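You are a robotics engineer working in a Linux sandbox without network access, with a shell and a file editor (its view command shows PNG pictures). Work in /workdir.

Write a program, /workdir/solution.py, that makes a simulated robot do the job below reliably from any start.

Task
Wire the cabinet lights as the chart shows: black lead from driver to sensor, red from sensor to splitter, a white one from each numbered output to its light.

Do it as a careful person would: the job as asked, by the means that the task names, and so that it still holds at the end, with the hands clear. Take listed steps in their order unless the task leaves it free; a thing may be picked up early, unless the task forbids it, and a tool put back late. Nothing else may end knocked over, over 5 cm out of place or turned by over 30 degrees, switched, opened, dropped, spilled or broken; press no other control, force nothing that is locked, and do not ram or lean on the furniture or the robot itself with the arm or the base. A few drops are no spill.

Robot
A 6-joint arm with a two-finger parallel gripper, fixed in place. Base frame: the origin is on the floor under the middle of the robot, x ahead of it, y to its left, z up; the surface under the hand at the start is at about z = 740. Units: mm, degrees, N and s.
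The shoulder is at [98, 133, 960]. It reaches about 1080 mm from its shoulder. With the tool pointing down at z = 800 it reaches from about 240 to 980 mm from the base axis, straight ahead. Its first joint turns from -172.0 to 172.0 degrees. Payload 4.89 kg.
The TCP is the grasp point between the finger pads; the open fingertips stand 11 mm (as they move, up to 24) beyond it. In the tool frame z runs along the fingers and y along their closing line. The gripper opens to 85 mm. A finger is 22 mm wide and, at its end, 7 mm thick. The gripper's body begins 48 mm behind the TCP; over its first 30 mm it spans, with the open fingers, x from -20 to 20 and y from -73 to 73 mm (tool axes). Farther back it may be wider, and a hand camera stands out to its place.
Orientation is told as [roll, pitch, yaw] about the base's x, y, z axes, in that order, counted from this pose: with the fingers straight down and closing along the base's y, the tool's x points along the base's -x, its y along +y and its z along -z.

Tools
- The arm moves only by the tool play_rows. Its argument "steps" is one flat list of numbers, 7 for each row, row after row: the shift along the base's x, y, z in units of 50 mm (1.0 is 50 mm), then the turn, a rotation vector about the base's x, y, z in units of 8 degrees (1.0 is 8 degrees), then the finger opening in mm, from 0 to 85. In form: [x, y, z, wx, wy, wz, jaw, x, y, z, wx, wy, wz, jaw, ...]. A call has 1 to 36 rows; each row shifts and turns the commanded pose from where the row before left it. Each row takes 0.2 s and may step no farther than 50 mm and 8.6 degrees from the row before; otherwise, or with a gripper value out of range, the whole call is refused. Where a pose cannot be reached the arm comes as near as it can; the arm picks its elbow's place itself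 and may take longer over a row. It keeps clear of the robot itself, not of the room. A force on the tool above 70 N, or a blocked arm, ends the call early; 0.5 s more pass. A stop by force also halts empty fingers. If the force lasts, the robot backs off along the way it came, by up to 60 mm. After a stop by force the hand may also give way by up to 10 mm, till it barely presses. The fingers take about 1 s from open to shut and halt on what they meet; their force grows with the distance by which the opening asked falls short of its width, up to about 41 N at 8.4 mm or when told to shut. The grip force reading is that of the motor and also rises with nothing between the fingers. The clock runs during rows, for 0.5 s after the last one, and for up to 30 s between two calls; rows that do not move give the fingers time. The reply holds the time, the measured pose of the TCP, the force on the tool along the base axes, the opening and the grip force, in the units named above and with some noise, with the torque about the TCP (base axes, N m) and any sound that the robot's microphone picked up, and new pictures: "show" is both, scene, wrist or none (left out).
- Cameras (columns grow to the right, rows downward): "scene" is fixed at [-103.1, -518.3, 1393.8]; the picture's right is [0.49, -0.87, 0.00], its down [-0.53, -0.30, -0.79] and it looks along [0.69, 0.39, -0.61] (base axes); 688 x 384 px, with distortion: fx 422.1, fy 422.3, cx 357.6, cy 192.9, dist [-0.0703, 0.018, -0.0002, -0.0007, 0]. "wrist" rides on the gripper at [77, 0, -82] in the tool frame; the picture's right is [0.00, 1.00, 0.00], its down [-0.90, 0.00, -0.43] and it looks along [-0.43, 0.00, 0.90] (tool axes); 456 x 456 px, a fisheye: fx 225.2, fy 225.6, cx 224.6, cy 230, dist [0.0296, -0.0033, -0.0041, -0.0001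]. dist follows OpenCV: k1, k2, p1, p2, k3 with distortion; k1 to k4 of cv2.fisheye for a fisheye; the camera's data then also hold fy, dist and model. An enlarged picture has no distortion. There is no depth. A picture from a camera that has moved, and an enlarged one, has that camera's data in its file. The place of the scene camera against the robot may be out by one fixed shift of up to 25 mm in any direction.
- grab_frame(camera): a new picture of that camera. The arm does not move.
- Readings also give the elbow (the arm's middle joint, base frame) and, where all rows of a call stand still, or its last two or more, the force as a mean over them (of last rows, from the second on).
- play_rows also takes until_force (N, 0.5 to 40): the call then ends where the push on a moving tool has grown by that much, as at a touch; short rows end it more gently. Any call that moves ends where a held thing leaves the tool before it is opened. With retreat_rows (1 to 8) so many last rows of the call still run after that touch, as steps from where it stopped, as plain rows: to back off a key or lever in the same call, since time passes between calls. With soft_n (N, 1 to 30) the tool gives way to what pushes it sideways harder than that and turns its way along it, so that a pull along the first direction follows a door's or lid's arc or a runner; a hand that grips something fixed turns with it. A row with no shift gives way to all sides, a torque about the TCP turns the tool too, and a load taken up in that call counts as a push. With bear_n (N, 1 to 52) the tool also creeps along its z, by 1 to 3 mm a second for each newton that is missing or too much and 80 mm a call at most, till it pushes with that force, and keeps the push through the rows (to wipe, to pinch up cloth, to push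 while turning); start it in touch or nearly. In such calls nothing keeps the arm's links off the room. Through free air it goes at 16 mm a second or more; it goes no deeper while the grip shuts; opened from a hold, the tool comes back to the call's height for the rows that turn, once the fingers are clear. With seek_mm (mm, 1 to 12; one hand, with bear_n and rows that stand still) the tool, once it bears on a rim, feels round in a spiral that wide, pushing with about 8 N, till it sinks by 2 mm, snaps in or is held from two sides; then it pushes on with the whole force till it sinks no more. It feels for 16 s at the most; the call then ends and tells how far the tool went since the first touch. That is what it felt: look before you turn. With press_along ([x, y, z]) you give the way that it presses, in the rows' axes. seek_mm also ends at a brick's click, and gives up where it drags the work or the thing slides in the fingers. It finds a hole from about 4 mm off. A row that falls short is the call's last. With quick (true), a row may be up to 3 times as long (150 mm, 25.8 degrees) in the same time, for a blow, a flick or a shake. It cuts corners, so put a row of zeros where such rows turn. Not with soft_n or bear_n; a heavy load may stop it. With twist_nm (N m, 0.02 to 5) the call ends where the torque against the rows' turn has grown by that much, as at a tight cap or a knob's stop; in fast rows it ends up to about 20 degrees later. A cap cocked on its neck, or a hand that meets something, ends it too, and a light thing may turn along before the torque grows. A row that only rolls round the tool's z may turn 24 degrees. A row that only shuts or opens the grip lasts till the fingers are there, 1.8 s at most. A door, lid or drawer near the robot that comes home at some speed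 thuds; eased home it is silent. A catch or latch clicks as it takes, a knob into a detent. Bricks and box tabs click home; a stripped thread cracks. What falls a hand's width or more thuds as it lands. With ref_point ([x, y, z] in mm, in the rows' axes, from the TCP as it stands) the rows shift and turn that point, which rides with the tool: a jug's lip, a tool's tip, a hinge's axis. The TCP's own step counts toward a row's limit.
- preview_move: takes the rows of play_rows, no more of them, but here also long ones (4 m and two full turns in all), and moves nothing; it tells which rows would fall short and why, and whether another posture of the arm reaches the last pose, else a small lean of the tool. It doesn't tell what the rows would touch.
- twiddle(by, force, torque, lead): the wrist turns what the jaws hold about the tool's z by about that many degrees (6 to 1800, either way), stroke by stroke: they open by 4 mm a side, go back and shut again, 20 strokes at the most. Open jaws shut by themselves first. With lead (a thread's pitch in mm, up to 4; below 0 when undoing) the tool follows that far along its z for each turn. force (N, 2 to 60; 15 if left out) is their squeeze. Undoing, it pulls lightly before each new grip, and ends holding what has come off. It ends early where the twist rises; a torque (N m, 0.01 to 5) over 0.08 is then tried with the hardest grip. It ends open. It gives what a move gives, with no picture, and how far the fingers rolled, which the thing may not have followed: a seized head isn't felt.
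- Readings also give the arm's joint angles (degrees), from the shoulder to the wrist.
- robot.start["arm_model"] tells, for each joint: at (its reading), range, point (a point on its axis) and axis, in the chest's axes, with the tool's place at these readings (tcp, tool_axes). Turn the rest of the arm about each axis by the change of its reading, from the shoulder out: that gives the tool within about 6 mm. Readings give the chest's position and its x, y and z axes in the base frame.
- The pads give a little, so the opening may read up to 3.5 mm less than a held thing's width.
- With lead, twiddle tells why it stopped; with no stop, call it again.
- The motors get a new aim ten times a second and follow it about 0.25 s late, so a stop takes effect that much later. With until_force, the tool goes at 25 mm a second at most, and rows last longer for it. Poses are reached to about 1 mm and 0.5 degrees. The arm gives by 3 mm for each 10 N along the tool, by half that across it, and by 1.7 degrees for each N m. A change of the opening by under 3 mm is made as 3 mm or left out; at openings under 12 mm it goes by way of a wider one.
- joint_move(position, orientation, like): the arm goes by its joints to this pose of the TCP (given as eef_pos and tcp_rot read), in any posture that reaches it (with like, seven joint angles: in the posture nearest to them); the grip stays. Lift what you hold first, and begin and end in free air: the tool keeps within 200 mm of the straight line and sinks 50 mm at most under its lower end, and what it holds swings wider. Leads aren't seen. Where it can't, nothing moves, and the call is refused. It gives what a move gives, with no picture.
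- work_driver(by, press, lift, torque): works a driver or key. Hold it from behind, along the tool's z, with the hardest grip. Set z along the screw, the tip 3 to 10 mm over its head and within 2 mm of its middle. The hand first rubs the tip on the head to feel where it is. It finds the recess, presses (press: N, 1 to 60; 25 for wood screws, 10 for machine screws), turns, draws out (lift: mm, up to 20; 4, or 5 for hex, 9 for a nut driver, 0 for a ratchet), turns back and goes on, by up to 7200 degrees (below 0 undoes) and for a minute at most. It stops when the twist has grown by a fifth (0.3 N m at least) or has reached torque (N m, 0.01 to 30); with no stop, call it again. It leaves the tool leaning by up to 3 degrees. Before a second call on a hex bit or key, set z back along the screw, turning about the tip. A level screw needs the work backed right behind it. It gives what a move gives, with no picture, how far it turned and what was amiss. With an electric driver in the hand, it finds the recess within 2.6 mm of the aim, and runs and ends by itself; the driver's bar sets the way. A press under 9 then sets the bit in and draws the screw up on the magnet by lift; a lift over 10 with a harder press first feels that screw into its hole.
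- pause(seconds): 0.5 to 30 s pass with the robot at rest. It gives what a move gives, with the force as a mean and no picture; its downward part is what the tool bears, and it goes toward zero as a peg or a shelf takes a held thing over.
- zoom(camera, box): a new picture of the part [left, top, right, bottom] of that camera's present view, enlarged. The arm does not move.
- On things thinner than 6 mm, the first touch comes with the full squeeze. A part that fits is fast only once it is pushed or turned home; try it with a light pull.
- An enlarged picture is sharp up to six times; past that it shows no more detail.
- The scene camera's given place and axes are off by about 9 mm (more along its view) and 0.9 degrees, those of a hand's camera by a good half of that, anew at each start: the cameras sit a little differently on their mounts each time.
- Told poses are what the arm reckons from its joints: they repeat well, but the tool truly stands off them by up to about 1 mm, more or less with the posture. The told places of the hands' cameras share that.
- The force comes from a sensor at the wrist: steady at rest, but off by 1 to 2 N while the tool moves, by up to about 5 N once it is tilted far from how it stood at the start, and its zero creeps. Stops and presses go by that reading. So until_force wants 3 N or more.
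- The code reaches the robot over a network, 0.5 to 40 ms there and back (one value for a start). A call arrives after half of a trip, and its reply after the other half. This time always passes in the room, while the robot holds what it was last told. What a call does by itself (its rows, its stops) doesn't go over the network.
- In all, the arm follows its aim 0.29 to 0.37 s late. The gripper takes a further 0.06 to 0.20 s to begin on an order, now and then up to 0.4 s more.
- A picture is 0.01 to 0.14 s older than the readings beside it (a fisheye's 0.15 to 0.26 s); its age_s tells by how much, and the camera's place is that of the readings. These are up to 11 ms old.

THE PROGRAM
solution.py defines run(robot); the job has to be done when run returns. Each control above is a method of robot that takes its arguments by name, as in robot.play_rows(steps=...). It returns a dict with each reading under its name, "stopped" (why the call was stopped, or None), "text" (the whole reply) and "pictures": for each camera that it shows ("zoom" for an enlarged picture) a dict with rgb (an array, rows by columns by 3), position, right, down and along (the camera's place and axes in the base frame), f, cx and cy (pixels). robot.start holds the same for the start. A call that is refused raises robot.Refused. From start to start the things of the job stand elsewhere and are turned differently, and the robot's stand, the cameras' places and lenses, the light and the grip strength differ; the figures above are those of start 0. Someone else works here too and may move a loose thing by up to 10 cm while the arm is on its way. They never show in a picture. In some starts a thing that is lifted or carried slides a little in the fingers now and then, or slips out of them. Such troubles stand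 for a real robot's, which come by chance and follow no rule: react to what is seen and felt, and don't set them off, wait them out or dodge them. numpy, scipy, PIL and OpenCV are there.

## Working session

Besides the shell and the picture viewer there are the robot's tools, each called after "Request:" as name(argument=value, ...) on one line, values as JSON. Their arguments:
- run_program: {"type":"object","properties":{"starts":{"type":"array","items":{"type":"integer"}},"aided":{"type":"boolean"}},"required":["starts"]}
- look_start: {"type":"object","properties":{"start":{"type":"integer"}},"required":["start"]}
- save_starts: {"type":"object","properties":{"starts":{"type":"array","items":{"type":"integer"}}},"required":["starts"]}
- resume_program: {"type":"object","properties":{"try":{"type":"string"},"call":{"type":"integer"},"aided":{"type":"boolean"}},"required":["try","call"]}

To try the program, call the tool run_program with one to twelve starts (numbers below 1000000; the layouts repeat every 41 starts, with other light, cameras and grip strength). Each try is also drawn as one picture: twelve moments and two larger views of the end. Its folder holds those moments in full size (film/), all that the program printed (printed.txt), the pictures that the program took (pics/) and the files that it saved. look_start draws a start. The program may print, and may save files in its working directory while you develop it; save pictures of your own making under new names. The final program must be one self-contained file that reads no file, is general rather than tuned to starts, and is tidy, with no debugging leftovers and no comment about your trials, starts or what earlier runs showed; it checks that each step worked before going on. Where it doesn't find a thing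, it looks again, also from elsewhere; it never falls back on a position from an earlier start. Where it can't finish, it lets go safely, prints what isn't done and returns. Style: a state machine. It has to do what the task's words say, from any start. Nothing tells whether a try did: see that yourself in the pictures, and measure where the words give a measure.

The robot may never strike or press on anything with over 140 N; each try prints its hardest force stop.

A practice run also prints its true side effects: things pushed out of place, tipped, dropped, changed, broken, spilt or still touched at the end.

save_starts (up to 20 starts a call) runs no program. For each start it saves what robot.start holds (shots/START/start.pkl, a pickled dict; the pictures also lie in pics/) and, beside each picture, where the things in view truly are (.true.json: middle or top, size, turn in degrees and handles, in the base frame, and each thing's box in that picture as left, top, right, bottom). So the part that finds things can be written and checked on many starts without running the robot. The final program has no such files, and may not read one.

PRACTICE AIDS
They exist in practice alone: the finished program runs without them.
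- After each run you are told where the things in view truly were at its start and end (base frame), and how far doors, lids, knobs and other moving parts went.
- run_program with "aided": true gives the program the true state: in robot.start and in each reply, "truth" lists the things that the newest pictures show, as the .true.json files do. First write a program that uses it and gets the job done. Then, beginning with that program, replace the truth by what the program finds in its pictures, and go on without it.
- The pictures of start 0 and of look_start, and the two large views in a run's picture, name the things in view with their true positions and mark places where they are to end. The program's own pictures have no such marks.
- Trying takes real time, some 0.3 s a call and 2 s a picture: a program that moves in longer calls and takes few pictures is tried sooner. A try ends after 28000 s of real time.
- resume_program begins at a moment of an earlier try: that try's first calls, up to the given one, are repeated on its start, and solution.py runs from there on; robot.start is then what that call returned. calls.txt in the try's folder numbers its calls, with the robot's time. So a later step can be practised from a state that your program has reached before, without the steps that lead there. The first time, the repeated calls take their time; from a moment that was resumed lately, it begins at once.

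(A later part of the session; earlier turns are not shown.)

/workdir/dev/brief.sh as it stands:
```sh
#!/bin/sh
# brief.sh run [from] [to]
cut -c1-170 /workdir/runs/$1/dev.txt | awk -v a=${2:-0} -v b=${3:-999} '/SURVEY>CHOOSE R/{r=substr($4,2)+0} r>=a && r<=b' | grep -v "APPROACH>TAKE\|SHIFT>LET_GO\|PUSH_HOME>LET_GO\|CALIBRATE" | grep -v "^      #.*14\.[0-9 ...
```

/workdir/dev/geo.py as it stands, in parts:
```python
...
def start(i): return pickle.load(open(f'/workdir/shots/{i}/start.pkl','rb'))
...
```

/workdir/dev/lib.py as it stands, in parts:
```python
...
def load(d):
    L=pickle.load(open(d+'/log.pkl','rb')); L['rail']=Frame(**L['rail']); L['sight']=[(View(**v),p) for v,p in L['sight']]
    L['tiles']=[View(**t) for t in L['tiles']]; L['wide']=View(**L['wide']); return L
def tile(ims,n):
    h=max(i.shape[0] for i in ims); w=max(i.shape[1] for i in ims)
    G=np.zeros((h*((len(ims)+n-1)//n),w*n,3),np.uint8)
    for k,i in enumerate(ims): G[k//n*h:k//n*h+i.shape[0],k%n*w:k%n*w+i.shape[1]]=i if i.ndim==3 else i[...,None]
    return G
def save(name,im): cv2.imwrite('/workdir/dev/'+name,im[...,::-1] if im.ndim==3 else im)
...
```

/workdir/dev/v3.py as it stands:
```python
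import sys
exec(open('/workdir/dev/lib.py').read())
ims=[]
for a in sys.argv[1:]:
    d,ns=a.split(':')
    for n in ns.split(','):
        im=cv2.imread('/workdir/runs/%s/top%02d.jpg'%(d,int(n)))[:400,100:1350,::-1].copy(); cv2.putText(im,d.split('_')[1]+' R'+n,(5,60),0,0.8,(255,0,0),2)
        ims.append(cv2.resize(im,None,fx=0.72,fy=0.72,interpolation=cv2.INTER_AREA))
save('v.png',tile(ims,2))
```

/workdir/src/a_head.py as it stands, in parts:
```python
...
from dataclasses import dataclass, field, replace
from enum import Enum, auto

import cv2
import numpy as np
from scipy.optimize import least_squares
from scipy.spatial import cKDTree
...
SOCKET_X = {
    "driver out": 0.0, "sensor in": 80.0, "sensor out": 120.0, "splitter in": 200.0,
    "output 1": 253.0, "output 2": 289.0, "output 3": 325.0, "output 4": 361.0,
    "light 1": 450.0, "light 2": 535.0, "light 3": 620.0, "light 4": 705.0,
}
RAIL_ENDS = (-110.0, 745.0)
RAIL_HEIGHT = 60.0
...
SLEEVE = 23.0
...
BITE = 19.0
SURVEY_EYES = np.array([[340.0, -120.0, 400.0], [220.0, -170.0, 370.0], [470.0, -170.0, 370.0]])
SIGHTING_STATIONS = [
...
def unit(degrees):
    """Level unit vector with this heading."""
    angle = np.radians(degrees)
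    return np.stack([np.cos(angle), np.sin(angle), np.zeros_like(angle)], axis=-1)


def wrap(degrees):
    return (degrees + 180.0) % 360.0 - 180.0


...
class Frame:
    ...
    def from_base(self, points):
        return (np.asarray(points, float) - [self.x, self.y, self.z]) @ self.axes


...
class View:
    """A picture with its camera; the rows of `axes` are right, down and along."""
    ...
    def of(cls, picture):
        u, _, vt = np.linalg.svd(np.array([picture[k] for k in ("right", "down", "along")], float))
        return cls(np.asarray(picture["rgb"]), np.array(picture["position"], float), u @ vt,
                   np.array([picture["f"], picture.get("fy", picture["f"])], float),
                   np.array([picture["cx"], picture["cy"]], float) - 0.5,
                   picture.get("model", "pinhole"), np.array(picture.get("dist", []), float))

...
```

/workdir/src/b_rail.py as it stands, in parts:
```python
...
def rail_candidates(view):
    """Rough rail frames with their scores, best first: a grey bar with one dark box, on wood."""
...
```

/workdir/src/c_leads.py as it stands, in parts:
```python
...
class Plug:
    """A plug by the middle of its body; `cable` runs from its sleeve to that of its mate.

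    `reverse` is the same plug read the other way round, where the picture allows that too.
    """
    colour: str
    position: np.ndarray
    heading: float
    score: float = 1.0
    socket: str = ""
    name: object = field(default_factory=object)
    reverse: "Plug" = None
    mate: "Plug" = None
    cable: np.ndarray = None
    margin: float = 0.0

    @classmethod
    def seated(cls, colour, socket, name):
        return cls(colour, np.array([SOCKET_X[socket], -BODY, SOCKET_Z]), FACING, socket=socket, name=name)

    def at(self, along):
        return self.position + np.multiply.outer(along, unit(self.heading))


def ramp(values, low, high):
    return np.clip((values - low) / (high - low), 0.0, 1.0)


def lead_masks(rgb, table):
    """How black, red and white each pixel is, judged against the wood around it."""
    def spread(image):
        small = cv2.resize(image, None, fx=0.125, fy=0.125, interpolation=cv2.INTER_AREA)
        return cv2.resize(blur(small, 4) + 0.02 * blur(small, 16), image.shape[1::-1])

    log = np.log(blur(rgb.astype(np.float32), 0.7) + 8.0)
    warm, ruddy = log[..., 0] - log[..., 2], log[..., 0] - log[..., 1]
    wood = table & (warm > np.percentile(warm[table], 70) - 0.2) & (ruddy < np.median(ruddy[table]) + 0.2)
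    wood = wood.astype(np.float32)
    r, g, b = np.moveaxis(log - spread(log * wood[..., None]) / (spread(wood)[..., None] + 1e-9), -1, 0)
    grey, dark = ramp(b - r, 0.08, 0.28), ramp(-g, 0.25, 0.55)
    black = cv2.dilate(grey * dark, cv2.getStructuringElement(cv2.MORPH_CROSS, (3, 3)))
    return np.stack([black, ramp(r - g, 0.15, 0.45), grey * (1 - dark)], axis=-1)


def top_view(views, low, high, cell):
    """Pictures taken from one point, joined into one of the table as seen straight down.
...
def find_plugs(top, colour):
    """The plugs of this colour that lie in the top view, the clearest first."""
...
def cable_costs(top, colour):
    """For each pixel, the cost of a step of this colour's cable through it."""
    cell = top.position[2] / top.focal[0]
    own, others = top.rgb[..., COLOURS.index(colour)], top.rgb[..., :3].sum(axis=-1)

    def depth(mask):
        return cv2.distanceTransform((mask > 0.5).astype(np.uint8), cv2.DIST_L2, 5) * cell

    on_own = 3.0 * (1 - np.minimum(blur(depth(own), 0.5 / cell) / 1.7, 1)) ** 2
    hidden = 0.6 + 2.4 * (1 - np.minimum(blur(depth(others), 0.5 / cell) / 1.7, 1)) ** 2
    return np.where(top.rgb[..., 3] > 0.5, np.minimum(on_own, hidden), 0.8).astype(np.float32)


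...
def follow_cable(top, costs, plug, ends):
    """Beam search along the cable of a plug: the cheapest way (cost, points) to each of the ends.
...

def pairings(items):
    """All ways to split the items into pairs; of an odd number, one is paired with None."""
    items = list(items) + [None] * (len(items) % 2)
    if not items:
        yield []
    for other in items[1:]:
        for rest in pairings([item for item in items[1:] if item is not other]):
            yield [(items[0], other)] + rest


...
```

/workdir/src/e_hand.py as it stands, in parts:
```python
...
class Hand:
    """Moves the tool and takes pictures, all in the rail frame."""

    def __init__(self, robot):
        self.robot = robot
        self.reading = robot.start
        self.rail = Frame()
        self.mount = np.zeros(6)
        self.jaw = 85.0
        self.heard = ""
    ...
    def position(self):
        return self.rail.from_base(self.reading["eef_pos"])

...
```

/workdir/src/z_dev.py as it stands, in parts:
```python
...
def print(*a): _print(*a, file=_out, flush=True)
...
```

View /workdir/dev/v.png

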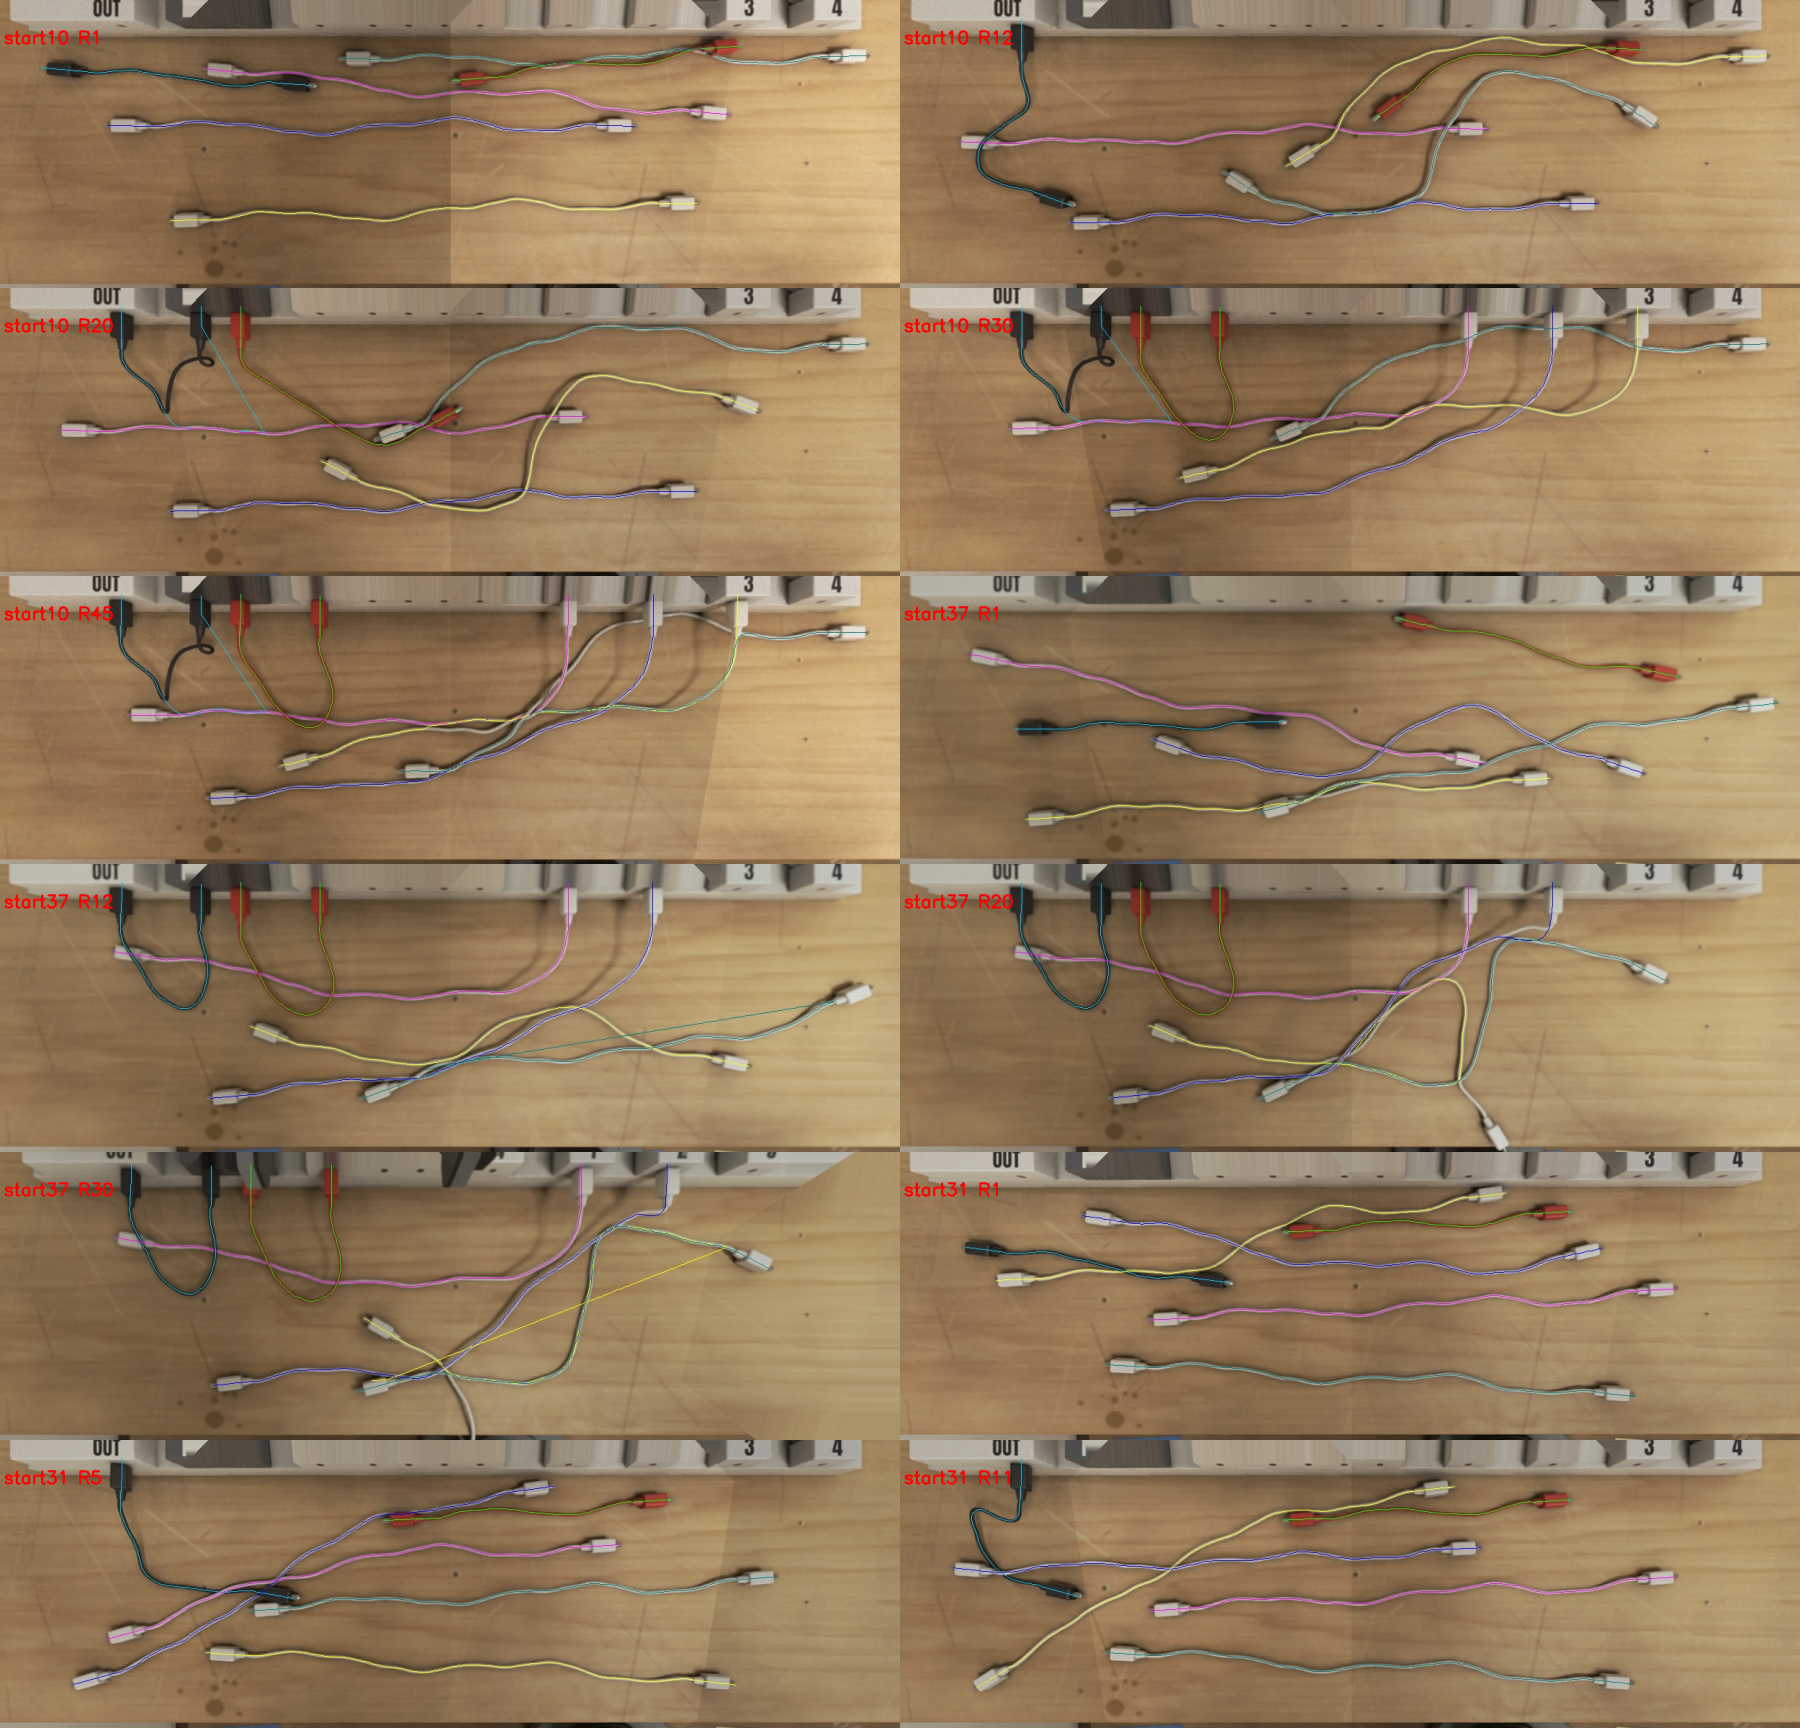

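```bash
cd /workdir; cat dev/geo.py | head -40; ls shots/3 shots/3/pics; python - <<'E'
import json
d=json.load(open('/workdir/shots/3/pics/000_scene.true.json')) if __import__('os').path.exists('/workdir/shots/3/pics/000_scene.true.json') else None
print(json.dumps(d)[:1500])
E
```

```text
import numpy as np, cv2, pickle, json
def cam_R(c): return np.array([c['right'],c['down'],c['along']],float)
def project(c,P):
    P=np.asarray(P,float); q=(P-np.asarray(c['position']))@cam_R(c).T
    x,y,z=q[...,0],q[...,1],q[...,2]
    m=c.get('model'); d=c.get('dist'); fy=c.get('fy',c['f'])
    if m=='fisheye':
        r=np.hypot(x,y); t=np.arctan2(r,z); t2=t*t
        td=t*(1+t2*(d[0]+t2*(d[1]+t2*(d[2]+t2*d[3])))); s=td/np.maximum(r,1e-9)
        u,v=x*s,y*s
    else:
        u,v=x/z,y/z
        if d is not None and m=='radial':
            r2=u*u+v*v; k=1+r2*(d[0]+r2*(d[1]+r2*d[4]))
            u,v=u*k+2*d[2]*u*v+d[3]*(r2+2*u*u), v*k+d[2]*(r2+2*v*v)+2*d[3]*u*v
    return np.stack([c['cx']+c['f']*u,c['cy']+fy*v],-1)
def ray(c,uv):
    uv=np.asarray(uv,float); m=c.get('model'); d=c.get('dist'); fy=c.get('fy',c['f'])
    u=(uv[...,0]-c['cx'])/c['f']; v=(uv[...,1]-c['cy'])/fy
    if m=='fisheye':
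        td=np.hypot(u,v); t=td.copy()
        for _ in range(10):
            t2=t*t; t=td/(1+t2*(d[0]+t2*(d[1]+t2*(d[2]+t2*d[3]))))
        s=np.sin(t)/np.maximum(td,1e-9); q=np.stack([u*s,v*s,np.cos(t)],-1)
    else:
        x,y=u.copy(),v.copy()
        if d is not None and m=='radial':
            for _ in range(10):
                r2=x*x+y*y; k=1+r2*(d[0]+r2*(d[1]+r2*d[4]))
                x,y=(u-2*d[2]*x*y-d[3]*(r2+2*x*x))/k,(v-d[2]*(r2+2*y*y)-2*d[3]*x*y)/k
        q=np.stack([x,y,np.ones_like(x)],-1); q/=np.linalg.norm(q,axis=-1,keepdims=True)
    return q@cam_R(c)
def onz(c,uv,z):
    r=ray(c,uv); p=np.asarray(c['position']); return p+r*((z-p[2])/r[...,2])[...,None]
def ortho(c,org,ex,ey,w,h,s,z):
    g=np.stack(np.meshgrid(np.arange(w),np.arange(h)),-1)*s
    P=np.zeros((h,w,3)); P[...,:2]=np.asarray(org)+g[...,:1]*np.asarray(ex)+g[...,1:]*np.asarray(ey); P[...,2]=z
    uv=project(c,P).astype(np.float32)
    return cv2.remap(c['rgb'],uv[...,0],uv[...,1],cv2.INTER_CUBIC)
def start(i): return pickle.load(open(f'/workdir/shots/{i}/start.pkl','rb'))
shots/3:
pics
start.pkl

shots/3/pics:
000_scene.json
000_scene.png
000_scene.true.json
000_wrist.json
000_wrist.png
000_wrist.true.json
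{"time_s": 0.0, "things": [{"name": "black lead", "centre": [795.0, -130.0, 743.0], "corners": [[878.0, -64.0, 747.0], [712.0, -196.0, 747.0], [712.0, -196.0, 747.0], [878.0, -64.0, 747.0]], "top_z": 747.0, "box": [264, 244, 337, 308]}, {"name": "black plug", "centre": [894.0, -51.0, 747.0], "size": [14.0, 14.0, 46.0], "yaw": -127.0, "tilt": 90, "foot_top_z": [740.0, 754.0], "box": [244, 305, 265, 323]}, {"name": "black plug", "centre": [696.0, -209.0, 747.0], "size": [14.0, 14.0, 46.0], "yaw": -128.0, "tilt": 90, "foot_top_z": [740.0, 754.0], "box": [336, 233, 351, 246]}, {"name": "red lead", "centre": [510.0, -389.0, 744.0], "corners": [[599.0, -317.0, 747.0], [420.0, -460.0, 747.0], [420.0, -460.0, 747.0], [599.0, -317.0, 747.0]], "top_z": 747.0, "box": [377, 157, 428, 200]}, {"name": "red plug", "centre": [613.0, -302.0, 747.0], "size": [14.0, 14.0, 46.0], "yaw": 174.0, "tilt": 90, "foot_top_z": [740.0, 754.0], "box": [365, 199, 377, 211]}, {"name": "red plug", "centre": [406.0, -475.0, 747.0], "size": [14.0, 14.0, 46.0], "yaw": -117.0, "tilt": 90, "foot_top_z": [740.0, 754.0], "box": [426, 149, 435, 158]}, {"name": "white lead", "centre": [688.0, -310.0, 742.0], "corners": [[854.0, -128.0, 747.0], [854.0, -128.0, 747.0], [522.0, -491.0, 747.0], [522.0, -491.0, 747.0]], "top_z": 747.0, "box": [274, 155, 389, 278]}, {"name": "white plug", "centre": [868.0, -113.0, 747.0], "size": [14.0, 14.0, 46.0], "yaw": -113.0, "tilt": 90, "foot_top_z": [740.0, 754.0], "box": [259, 277,
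```

```bash
cd /workdir; cat > dev/lay.py <<'E'
exec(open('/workdir/dev/lib.py').read())
import geo
out={}
ims=[]
for s in range(41):
    st=geo.start(s); sc,fr=rail_candidates(View.of(st['pictures']['scene']))[0]
    T={}
    for cam in ('scene','wrist'):
        for t in json.load(open(f'/workdir/shots/{s}/pics/000_{cam}.true.json'))['things']:
            T[(t['name'],tuple(t['centre']))]=t
    im=np.full((150,440,3),255,np.uint8); px=lambda p:(int((p[0]+150)*0.42),int(12-p[1]*0.42))
    cv2.line(im,px((-110,0)),px((745,0)),(0,0,0),2); cv2.line(im,px((-150,-272)),px((900,-272)),(200,200,200),1)
    for x in SOCKET_X.values(): cv2.circle(im,px((x,10)),2,(0,0,0),-1)
    col={'black':(0,0,0),'red':(255,0,0),'white':(0,150,255)}
    for t in T.values():
        c=t['name'].split()[0]
        if 'plug' in t['name']: cv2.circle(im,px(fr.from_base(t['centre'])),4,col[c],-1)
        elif 'lead' in t['name']:
            q=fr.from_base(t['corners']); j=np.argmax(np.linalg.norm(q-q[0],axis=1)); cv2.line(im,px(q[0]),px(q[j]),col[c],1)
    b=fr.from_base([60,0,740]); cv2.putText(im,'%d base %.0f,%.0f hd %.0f'%(s,b[0],b[1],fr.heading),(5,145),0,0.45,(0,100,0),1)
    ims.append(im); out[s]=(fr.x,fr.y,fr.heading)
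save('v.png',tile(ims,4)); pickle.dump(out,open('/workdir/dev/rails.pkl','wb'))
E
cd dev; time python lay.py
```

```text
real	1m5.948s
user	1m5.325s
sys	0m0.342s
```

View /workdir/dev/v.png

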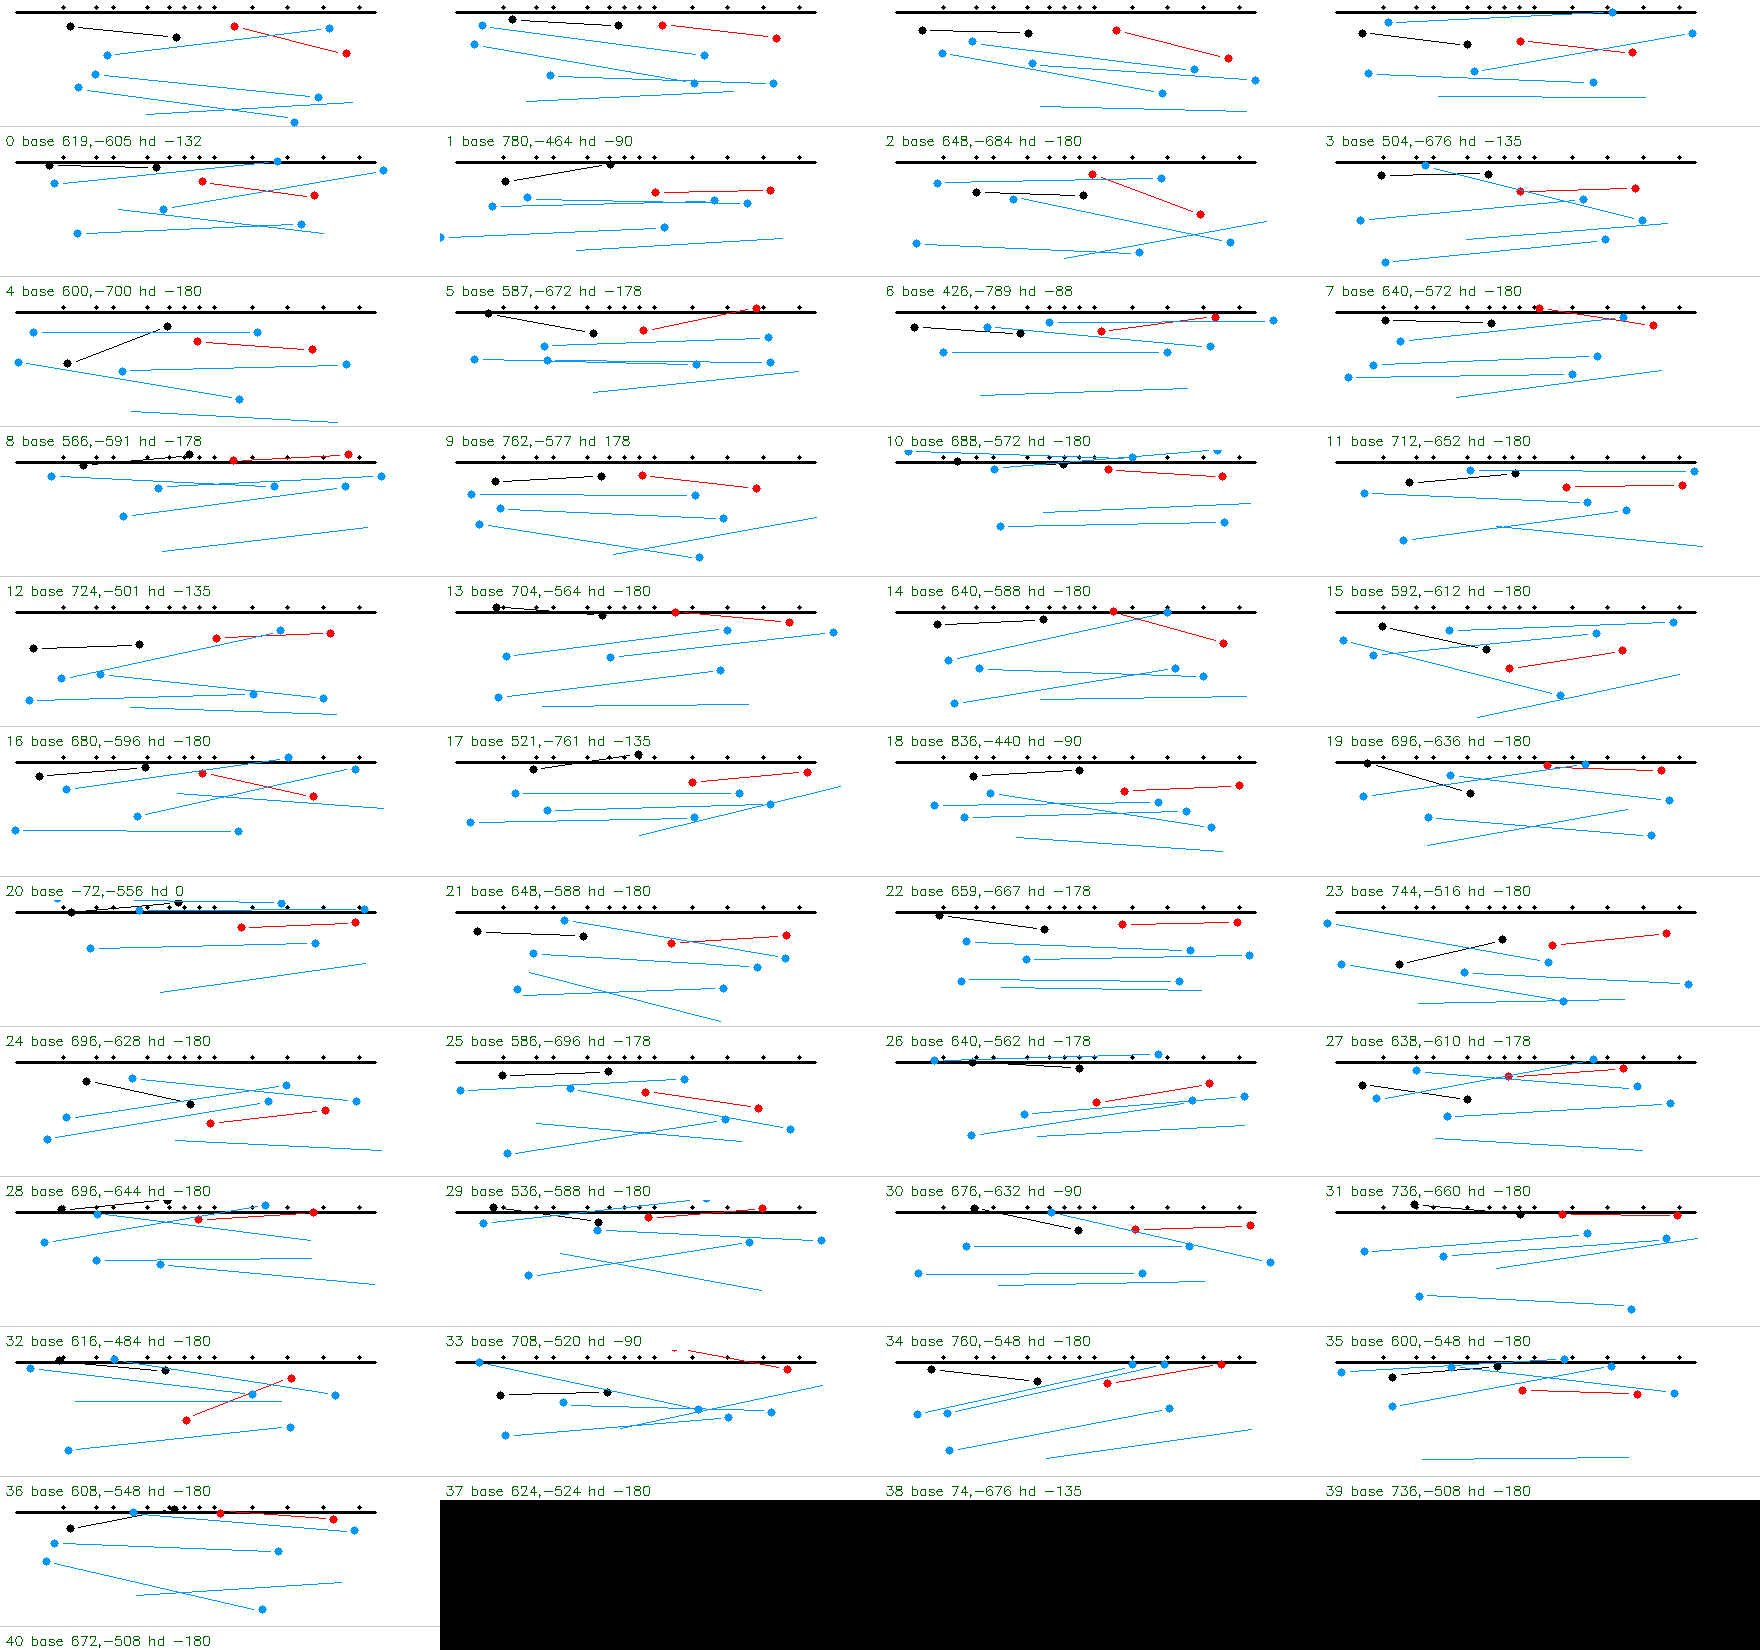

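```bash
cd /workdir; dev/brief.sh 016_start20 14 32 | sed 's/ b\*\/0 r\*\/0//; s/; #[0-9]* \[[^;]*snap//; s/c[0-9.]* jaw/jaw/; s/; #[^;]*touch was asked ; TAKE>SHIFT/; T/; s/TAKE>//' | cut -c1-150; python dev/v3.py 016_start20:22,26,28,31; cp dev/v.png dev/v_a.png; cat > dev/near.py <<'E'
exec(open('/workdir/dev/lib.py').read())
ims=[]
for d,ns in (('016_start31',(7,8,11,12)),('016_start10',(11,12,13))):
    for e in pickle.load(open('/workdir/runs/%s/log.pkl'%d,'rb')):
        if e['kind']=='near' and e['n'] in ns and len(ims)<8 and e['n'] in (7,11,13):
            v=View(**e['views'][0]); p=e['hold'][2]; top=top_view([v],p[:2]-42,p[:2]+42,0.5)
            print(d,e['n'],p.round(),round(e['hold'][3]),[(q.position.round(),round(q.heading),round(q.score,2)) for q in find_plugs(top,'black')])
            ims+=[cv2.resize(v.rgb,(300,300)),cv2.resize((top.rgb[...,:3]*255).astype(np.uint8),(300,300))]
a=cv2.imread('/workdir/dev/v_a.png')[...,::-1]; b=tile(ims,6); save('v.png',np.vstack([a,b[:,:a.shape[1]]]))
E
python dev/near.py
```

```text
#248 365s R14 w0.73/0 w0.97/0 w0.88/116 w0.75/91 ; light 3 | cable white [261. -42.] h20 jaw14 gap0.0 al0 (0, 0, -15) by [ -28. -158.] ; T w2.0 z26.5 
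#264 395s R15 w0.69/0 w0.95/1 w0.86/94 w0.70/13 ; light 3 | firm white [389. -76.] h50 jaw26 gap2.0 al-2 ; CARRY w13.9 z26.7 ; #276 [620.1 -18.7 57. ]
#287 429s R16 w0.86/1 w0.80/1 w0.97/1 w0.72/1 ; light 4 | loose white [680. -39.] h10 jaw25 gap1.5 al0 (0, 10, 0) by [ 28. -158.] ; SHIFT w14.5 z29.8
#303 459s R17 w0.86/2 w0.81/2 w0.96/100 w0.77/100 ; light 4 | firm white [ 709. -198.] h0 jaw26 gap2.0 al-2 ; CARRY w13.9 z25.7 ; #315 [699. -18.2 55.
#325 493s R18 w0.87/3 w0.82/3 w0.97/167 w0.95/184 ; output 4 | firm white [ 244. -190.] h-175 jaw21 gap2.0 al-2 ; CARRY w13.9 z26.6 ; #337 [361.2 -17.
#348 526s R19 w*/0 w0.89/6 w0.81/6 w0.97/152 ; output 3 | loose white [ 155. -129.] h176 jaw20 gap2.0 al12 by [160. 0.] ; SHIFT w13.9 z26.6
#364 556s R20 w*/0 w0.89/9 w0.73/9 w0.96/224 ; output 3 | firm white [ 314. -130.] h178 jaw26 gap2.0 al-2 ; CARRY w13.9 z25.8 ; #376 [325.3 -15. 55.9]
#386 588s R21 w*/0 w*/0 w0.88/14 w0.72/14 ; output 2 | loose white [ 817. -129.] h11 jaw25 gap2.0 al0 (0, 0, -25) by [-150. -55.] ; SHIFT w13.9 z26.6
#402 618s R22 w*/0 w*/0 w0.89/18 w0.53/0 ; CHOOSE>SURVEY
#407 624s R23 w*/0 w*/0 w0.96/10 w0.73/0 ; CHOOSE>SURVEY
#412 630s R24 w*/0 w*/0 w0.92/0 w0.69/0 ; CHOOSE>SURVEY
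#417 636s R25 w*/0 w*/0 w0.51/0 w0.89/1 ; output 2 | firm white [ 126. -203.] h172 jaw26 gap2.0 al-2 ; CARRY w13.9 z25.6 ; #429 [289.1 -18.1 56. ] [ -
#440 669s R26 w*/0 w*/0 w*/0 w0.51/0 ; CHOOSE>SURVEY
#445 675s R27 w*/0 w*/0 w*/0 w0.73/0 ; CHOOSE>SURVEY
#450 681s R28 w*/0 w*/0 w*/0 w0.69/999 ; CHOOSE>SURVEY
#455 687s R29 w*/0 w*/0 w*/0 w0.52/0 ; output 1 | firm white [ 669. -183.] h-122 jaw26 gap2.0 al-2 ; CARRY w13.9 z25.7 ; #467 [252.5 -18. 55. ] [ -4.1
#483 736s R30 w*/0 w*/0 w*/0 w0.84/999 ; output 1 | firm white [253. -83.] h-91 jaw26 gap2.0 al-2 ; CARRY w13.9 z25.8 ; #495 [253. -17.4 55.6] [ 0.5 -
#509 778s R31 w*/0 w*/0 w*/0 w*/0 ; CHOOSE>FINISH
016_start31 7 [  85. -144.    7.] -6 []
016_start31 11 [  16. -128.    7.] -15 []
016_start10 11 [   8. -181.    7.] -19 []
016_start10 13 [   6. -179.    7.] -19 []
```

View /workdir/dev/v.png

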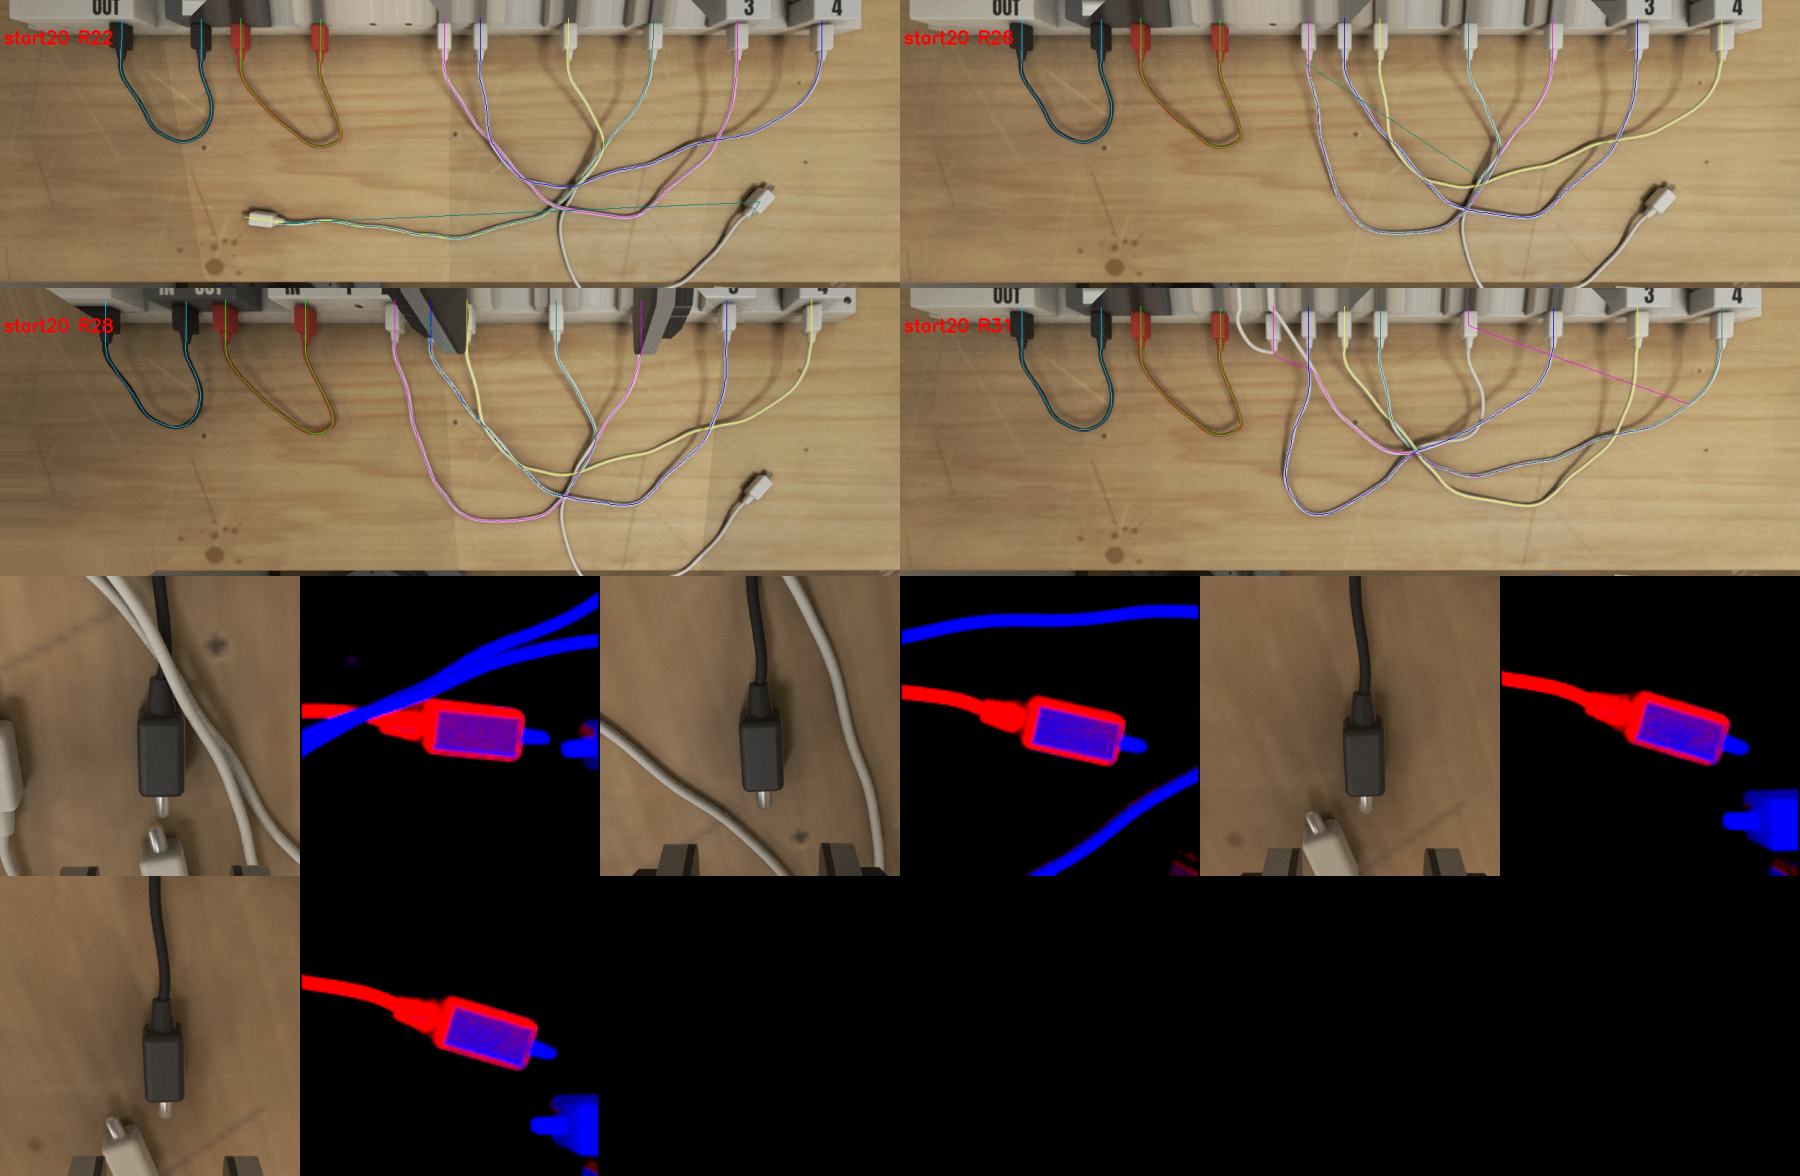

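```bash
cd /workdir; cp -r src dev/src_v1; python - <<'E'
import re
p='src/c_leads.py'; s=open(p).read()
s=s.replace('''    `reverse` is the same plug read the other way round, where the picture allows that too.
    """''','''    `reverse` is the same plug read the other way round, where the picture allows that too;
    `play` is how far from its position the next look may find it.
    """''')
s=s.replace('''    margin: float = 0.0

    @classmethod''','''    margin: float = 0.0
    play: float = 4.0

    @classmethod''')
s=s.replace('''    return np.stack([black, ramp(r - g, 0.15, 0.45), grey * (1 - dark)], axis=-1)
''','''    sheen = cv2.morphologyEx(black, cv2.MORPH_CLOSE, np.ones((27, 27), np.uint8)) * grey * ramp(-g, -0.15, 0.05)
    return np.stack([np.maximum(black, sheen), ramp(r - g, 0.15, 0.45), grey * (1 - np.maximum(dark, sheen))], axis=-1)
''')
s=s.replace('''    return np.where(top.rgb[..., 3] > 0.5, np.minimum(on_own, hidden), 0.8).astype(np.float32)
''','''    unseen = np.linspace(0.9, 0.3, len(own))[:, None]
    return np.where(top.rgb[..., 3] > 0.5, np.minimum(on_own, hidden), unseen).astype(np.float32)
''')
s=s[:s.index('def pairings(items)')]+'''def recognise(plugs, earlier):
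    """Hand on the names of the earlier plugs to those that can hardly be any others."""
    if not plugs or not earlier:
        return
    gaps = np.array([[np.linalg.norm(new.position - old.position) for new in plugs] for old in earlier])
    play = np.array([[old.play] for old in earlier])
    costs = 1.5 * np.log1p((gaps / play) ** 2) + 2.0 * np.log(play / 4.0) + [6.0 * (1 - p.score) for p in plugs]
    costs = np.c_[costs, np.full((len(earlier), len(earlier)), 17.0)]
    chosen = linear_sum_assignment(costs)
    for old, new in zip(*chosen):
        barred = costs.copy()
        barred[old, new] = 99.0
        if new < len(plugs) and barred[linear_sum_assignment(barred)].sum() > costs[chosen].sum() + 3.0:
            plugs[new].name = earlier[old].name


def cheapest_pairs(plugs, count, prices, barred=None):
    """The cheapest `count` leads (total, pairs) from these plugs; a lead's second plug may be None."""
    @lru_cache(None)
    def solve(left, wanted):
        if not wanted or not left:
            return (np.inf if wanted or any(plug.socket for plug in left) else 0.0), ()
        first, rest = left[0], left[1:]
        options = [(np.inf, ()) if first.socket else solve(rest, wanted)]
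        for other in rest + (None,):
            if (first, other) != barred:
                total, pairs = solve(tuple(plug for plug in rest if plug is not other), wanted - 1)
                options.append((total + prices[first, other], pairs + ((first, other),)))
        return min(options, key=lambda option: option[0])

    return solve(tuple(plugs), count)


def pair_up(top, costs, plugs, count, bonds):
    """The plugs of `count` leads, each with its mate and cable, by the cheapest set of traced cables.

    `bonds` holds how sure earlier looks were of each pair of names; it is brought up to date.
    A mate that is out of sight is put at the end of its cable, with a score of zero.
    """
    readings = {reading: plug for plug in plugs for reading in (plug, plug.reverse) if reading}
    traced = {}
    for start, plug in readings.items():
        ends = [end for end, other in readings.items() if other is not plug and not other.socket]
        for end, (cost, way) in follow_cable(top, costs, start, ends).items():
            other = readings.get(end)
            cost += 50.0 * (2.0 - start.score - end.score) if end else 50.0 * (1.0 - start.score) + 130.0
            if cost < traced.get((plug, other), (np.inf,))[0]:
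                traced[plug, other], traced[other, plug] = (cost, start, way), (cost, end, way[::-1])
    prices = {(plug, None): traced[plug, None][0] for plug in plugs}
    for a, b in itertools.combinations(plugs, 2):
        untraced = np.inf if a.socket and b.socket else 100.0 + 50.0 * (2.0 - a.score - b.score)
        prices[a, b] = traced.get((a, b), (untraced,))[0] - bonds.get(frozenset((a.name, b.name)), 0.0)
    least, pairs = cheapest_pairs(plugs, min(count, len(plugs)), prices)
    found = []
    for a, b in pairs:
        margin = cheapest_pairs(plugs, len(pairs), prices, (a, b))[0] - least
        for plug, mate in ((a, b), (b, a)) if b else ((a, b),):
            _, reading, plug.cable = traced.get((plug, mate), traced[plug, None])
            plug.position, plug.heading, plug.mate, plug.margin = reading.position, reading.heading, mate, margin
        if b:
            bonds[frozenset((a.name, b.name))] = min(0.45 * margin, 50.0)
        else:
            heading = heading_of(a.cable[-1] - a.cable[-4])
            a.mate = Plug(a.colour, a.cable[-1] + SLEEVE * unit(heading), heading, 0.0, mate=a, cable=a.cable[::-1])
        found += [a, a.mate]
    return found


'''
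open(p,'w').write(s)
p='src/a_head.py'; s=open(p).read()
s=s.replace('from enum import Enum, auto\n','from enum import Enum, auto\nfrom functools import lru_cache\n').replace('import least_squares','import least_squares, linear_sum_assignment')
s=s.replace('RAIL_ENDS = (-110.0, 745.0)','RAIL_ENDS = (-115.0, 775.0)')
s=s.replace('[220.0, -170.0, 370.0], [470.0, -170.0, 370.0]','[220.0, -125.0, 380.0], [470.0, -125.0, 380.0]')
s=s.replace('''def wrap(degrees):''','''def heading_of(vector):
    return np.degrees(np.arctan2(vector[..., 1], vector[..., 0]))


def wrap(degrees):''')
open(p,'w').write(s)
E
cat > dev/t1.py <<'E'
exec(open('/workdir/dev/lib.py').read())
import geo
# near looks: all logged
bad=0;tot=0
for d in sorted(glob.glob('/workdir/runs/016_*')):
    for e in pickle.load(open(d+'/log.pkl','rb')):
        if e['kind']=='near' and e['hold'][0] in('firm','loose'):
            v=View(**e['views'][0]); p=e['hold'][2]; top=top_view([v],p[:2]-42,p[:2]+42,0.5)
            q=[q for q in find_plugs(top,e['hold'][1]) if np.linalg.norm(q.position-p)<10]; tot+=1
            if not q or q[0].score<0.7 or q[0].reverse:
                print(d[-7:],e['n'],e['hold'][1],p[:2].round(),round(e['hold'][3]),[(round(a.heading),round(a.score,2),a.reverse and round(a.reverse.score,2)) for a in q]); bad+=1
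print(bad,tot)
E
python dev/t1.py | awk 'NR%1==0' | tail -60
```

```text
start14 51 white [389. -85.] -118 [(64, 0.76, 0.69)]
start14 55 white [ 320. -173.] 6 [(8, 0.83, 0.65)]
start14 56 white [ 301. -147.] -172 [(6, 0.73, 0.64)]
start14 61 white [ 392. -157.] -171 [(-161, 0.58, 0.39), (11, 0.55, 0.5)]
start14 64 white [253. -67.] 100 [(-75, 0.85, 0.63)]
start14 65 white [290. -76.] -76 [(-78, 0.83, 0.68)]
start14 66 white [269. -50.] 100 [(-79, 0.85, 0.63)]
start14 68 white [281. -83.] -89 [(-89, 0.77, 0.61)]
start20 3 black [181. -53.] 40 [(40, 0.82, 0.58)]
start20 21 white [ 817. -128.] 14 [(14, 0.86, 0.63)]
start20 29 white [ 665. -186.] -129 [(46, 0.8, 0.65)]
start20 30 white [253. -86.] -91 [(-91, 0.8, 0.65)]
start29 26 white [ 44. -73.] 178 []
start29 29 white [ 46. -73.] 178 []
start29 31 white [ 32. -73.] 155 [(155, 0.73, 0.5)]
start29 35 black [ 58. -13.] 82 []
start29 36 black [ 58. -11.] 82 []
start29 37 black [ 57. -13.] 82 []
start29 38 black [ 57. -13.] 84 []
start29 39 black [ 58. -14.] 82 []
start29 40 black [ 57. -14.] 82 []
start29 42 black [ 58. -13.] 82 []
start29 44 black [ 58. -11.] 82 []
start29 46 black [ 58. -11.] 82 []
start29 51 black [ 58. -13.] 82 []
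start29 61 white [ 88. -12.] 125 []
start29 65 black [ 57. -13.] 82 []
start31 7 black [  85. -144.] -6 [(-6, 0.75, 0.55)]
start31 8 black [  83. -143.] -9 [(-6, 0.73, 0.54)]
start31 9 black [  85. -144.] -8 [(-5, 0.74, 0.54)]
start31 10 black [  86. -144.] -6 [(-6, 0.75, 0.55)]
start37 11 white [ 326. -181.] -165 [(22, 0.6, 0.53)]
start37 12 white [ 326. -181.] -165 [(24, 0.56, 0.56)]
start37 13 white [ 326. -181.] -165 [(24, 0.57, 0.55)]
start37 15 white [ 325. -181.] -165 [(24, 0.59, 0.58)]
start37 19 white [ 346. -152.] -129 []
start37 26 white [ 258. -215.] -166 []
start37 31 white [ 260. -211.] -178 []
start37 42 white [382. -89.] 40 []
start37 43 white [382. -89.] 40 []
start37 44 white [384. -88.] 39 []
start37 45 white [382. -89.] 40 []
start37 46 white [381. -90.] 40 []
start37 47 white [385. -88.] 39 []
start37 49 white [385. -88.] 39 []
start37 51 white [383. -88.] 40 []
start37 53 white [384. -88.] 39 []
start37 55 white [384. -88.] 40 []
start37 57 white [380. -90.] 40 []
start37 59 white [381. -89.] 40 []
start37 61 white [380. -90.] 40 []
start37 63 white [380. -90.] 40 []
start37 65 white [383. -88.] 40 []
start37 67 white [380. -90.] 40 []
start37 69 white [380. -90.] 40 []
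_start7 2 white [212. -83.] 139 [(139, 0.79, 0.71)]
_start7 10 white [  35. -112.] 141 [(141, 0.91, 0.73)]
_start7 34 white [ 315. -219.] -179 [(-179, 0.92, 0.67)]
_start7 35 white [ 471. -234.] -170 [(-169, 0.84, 0.7)]
110 290
```

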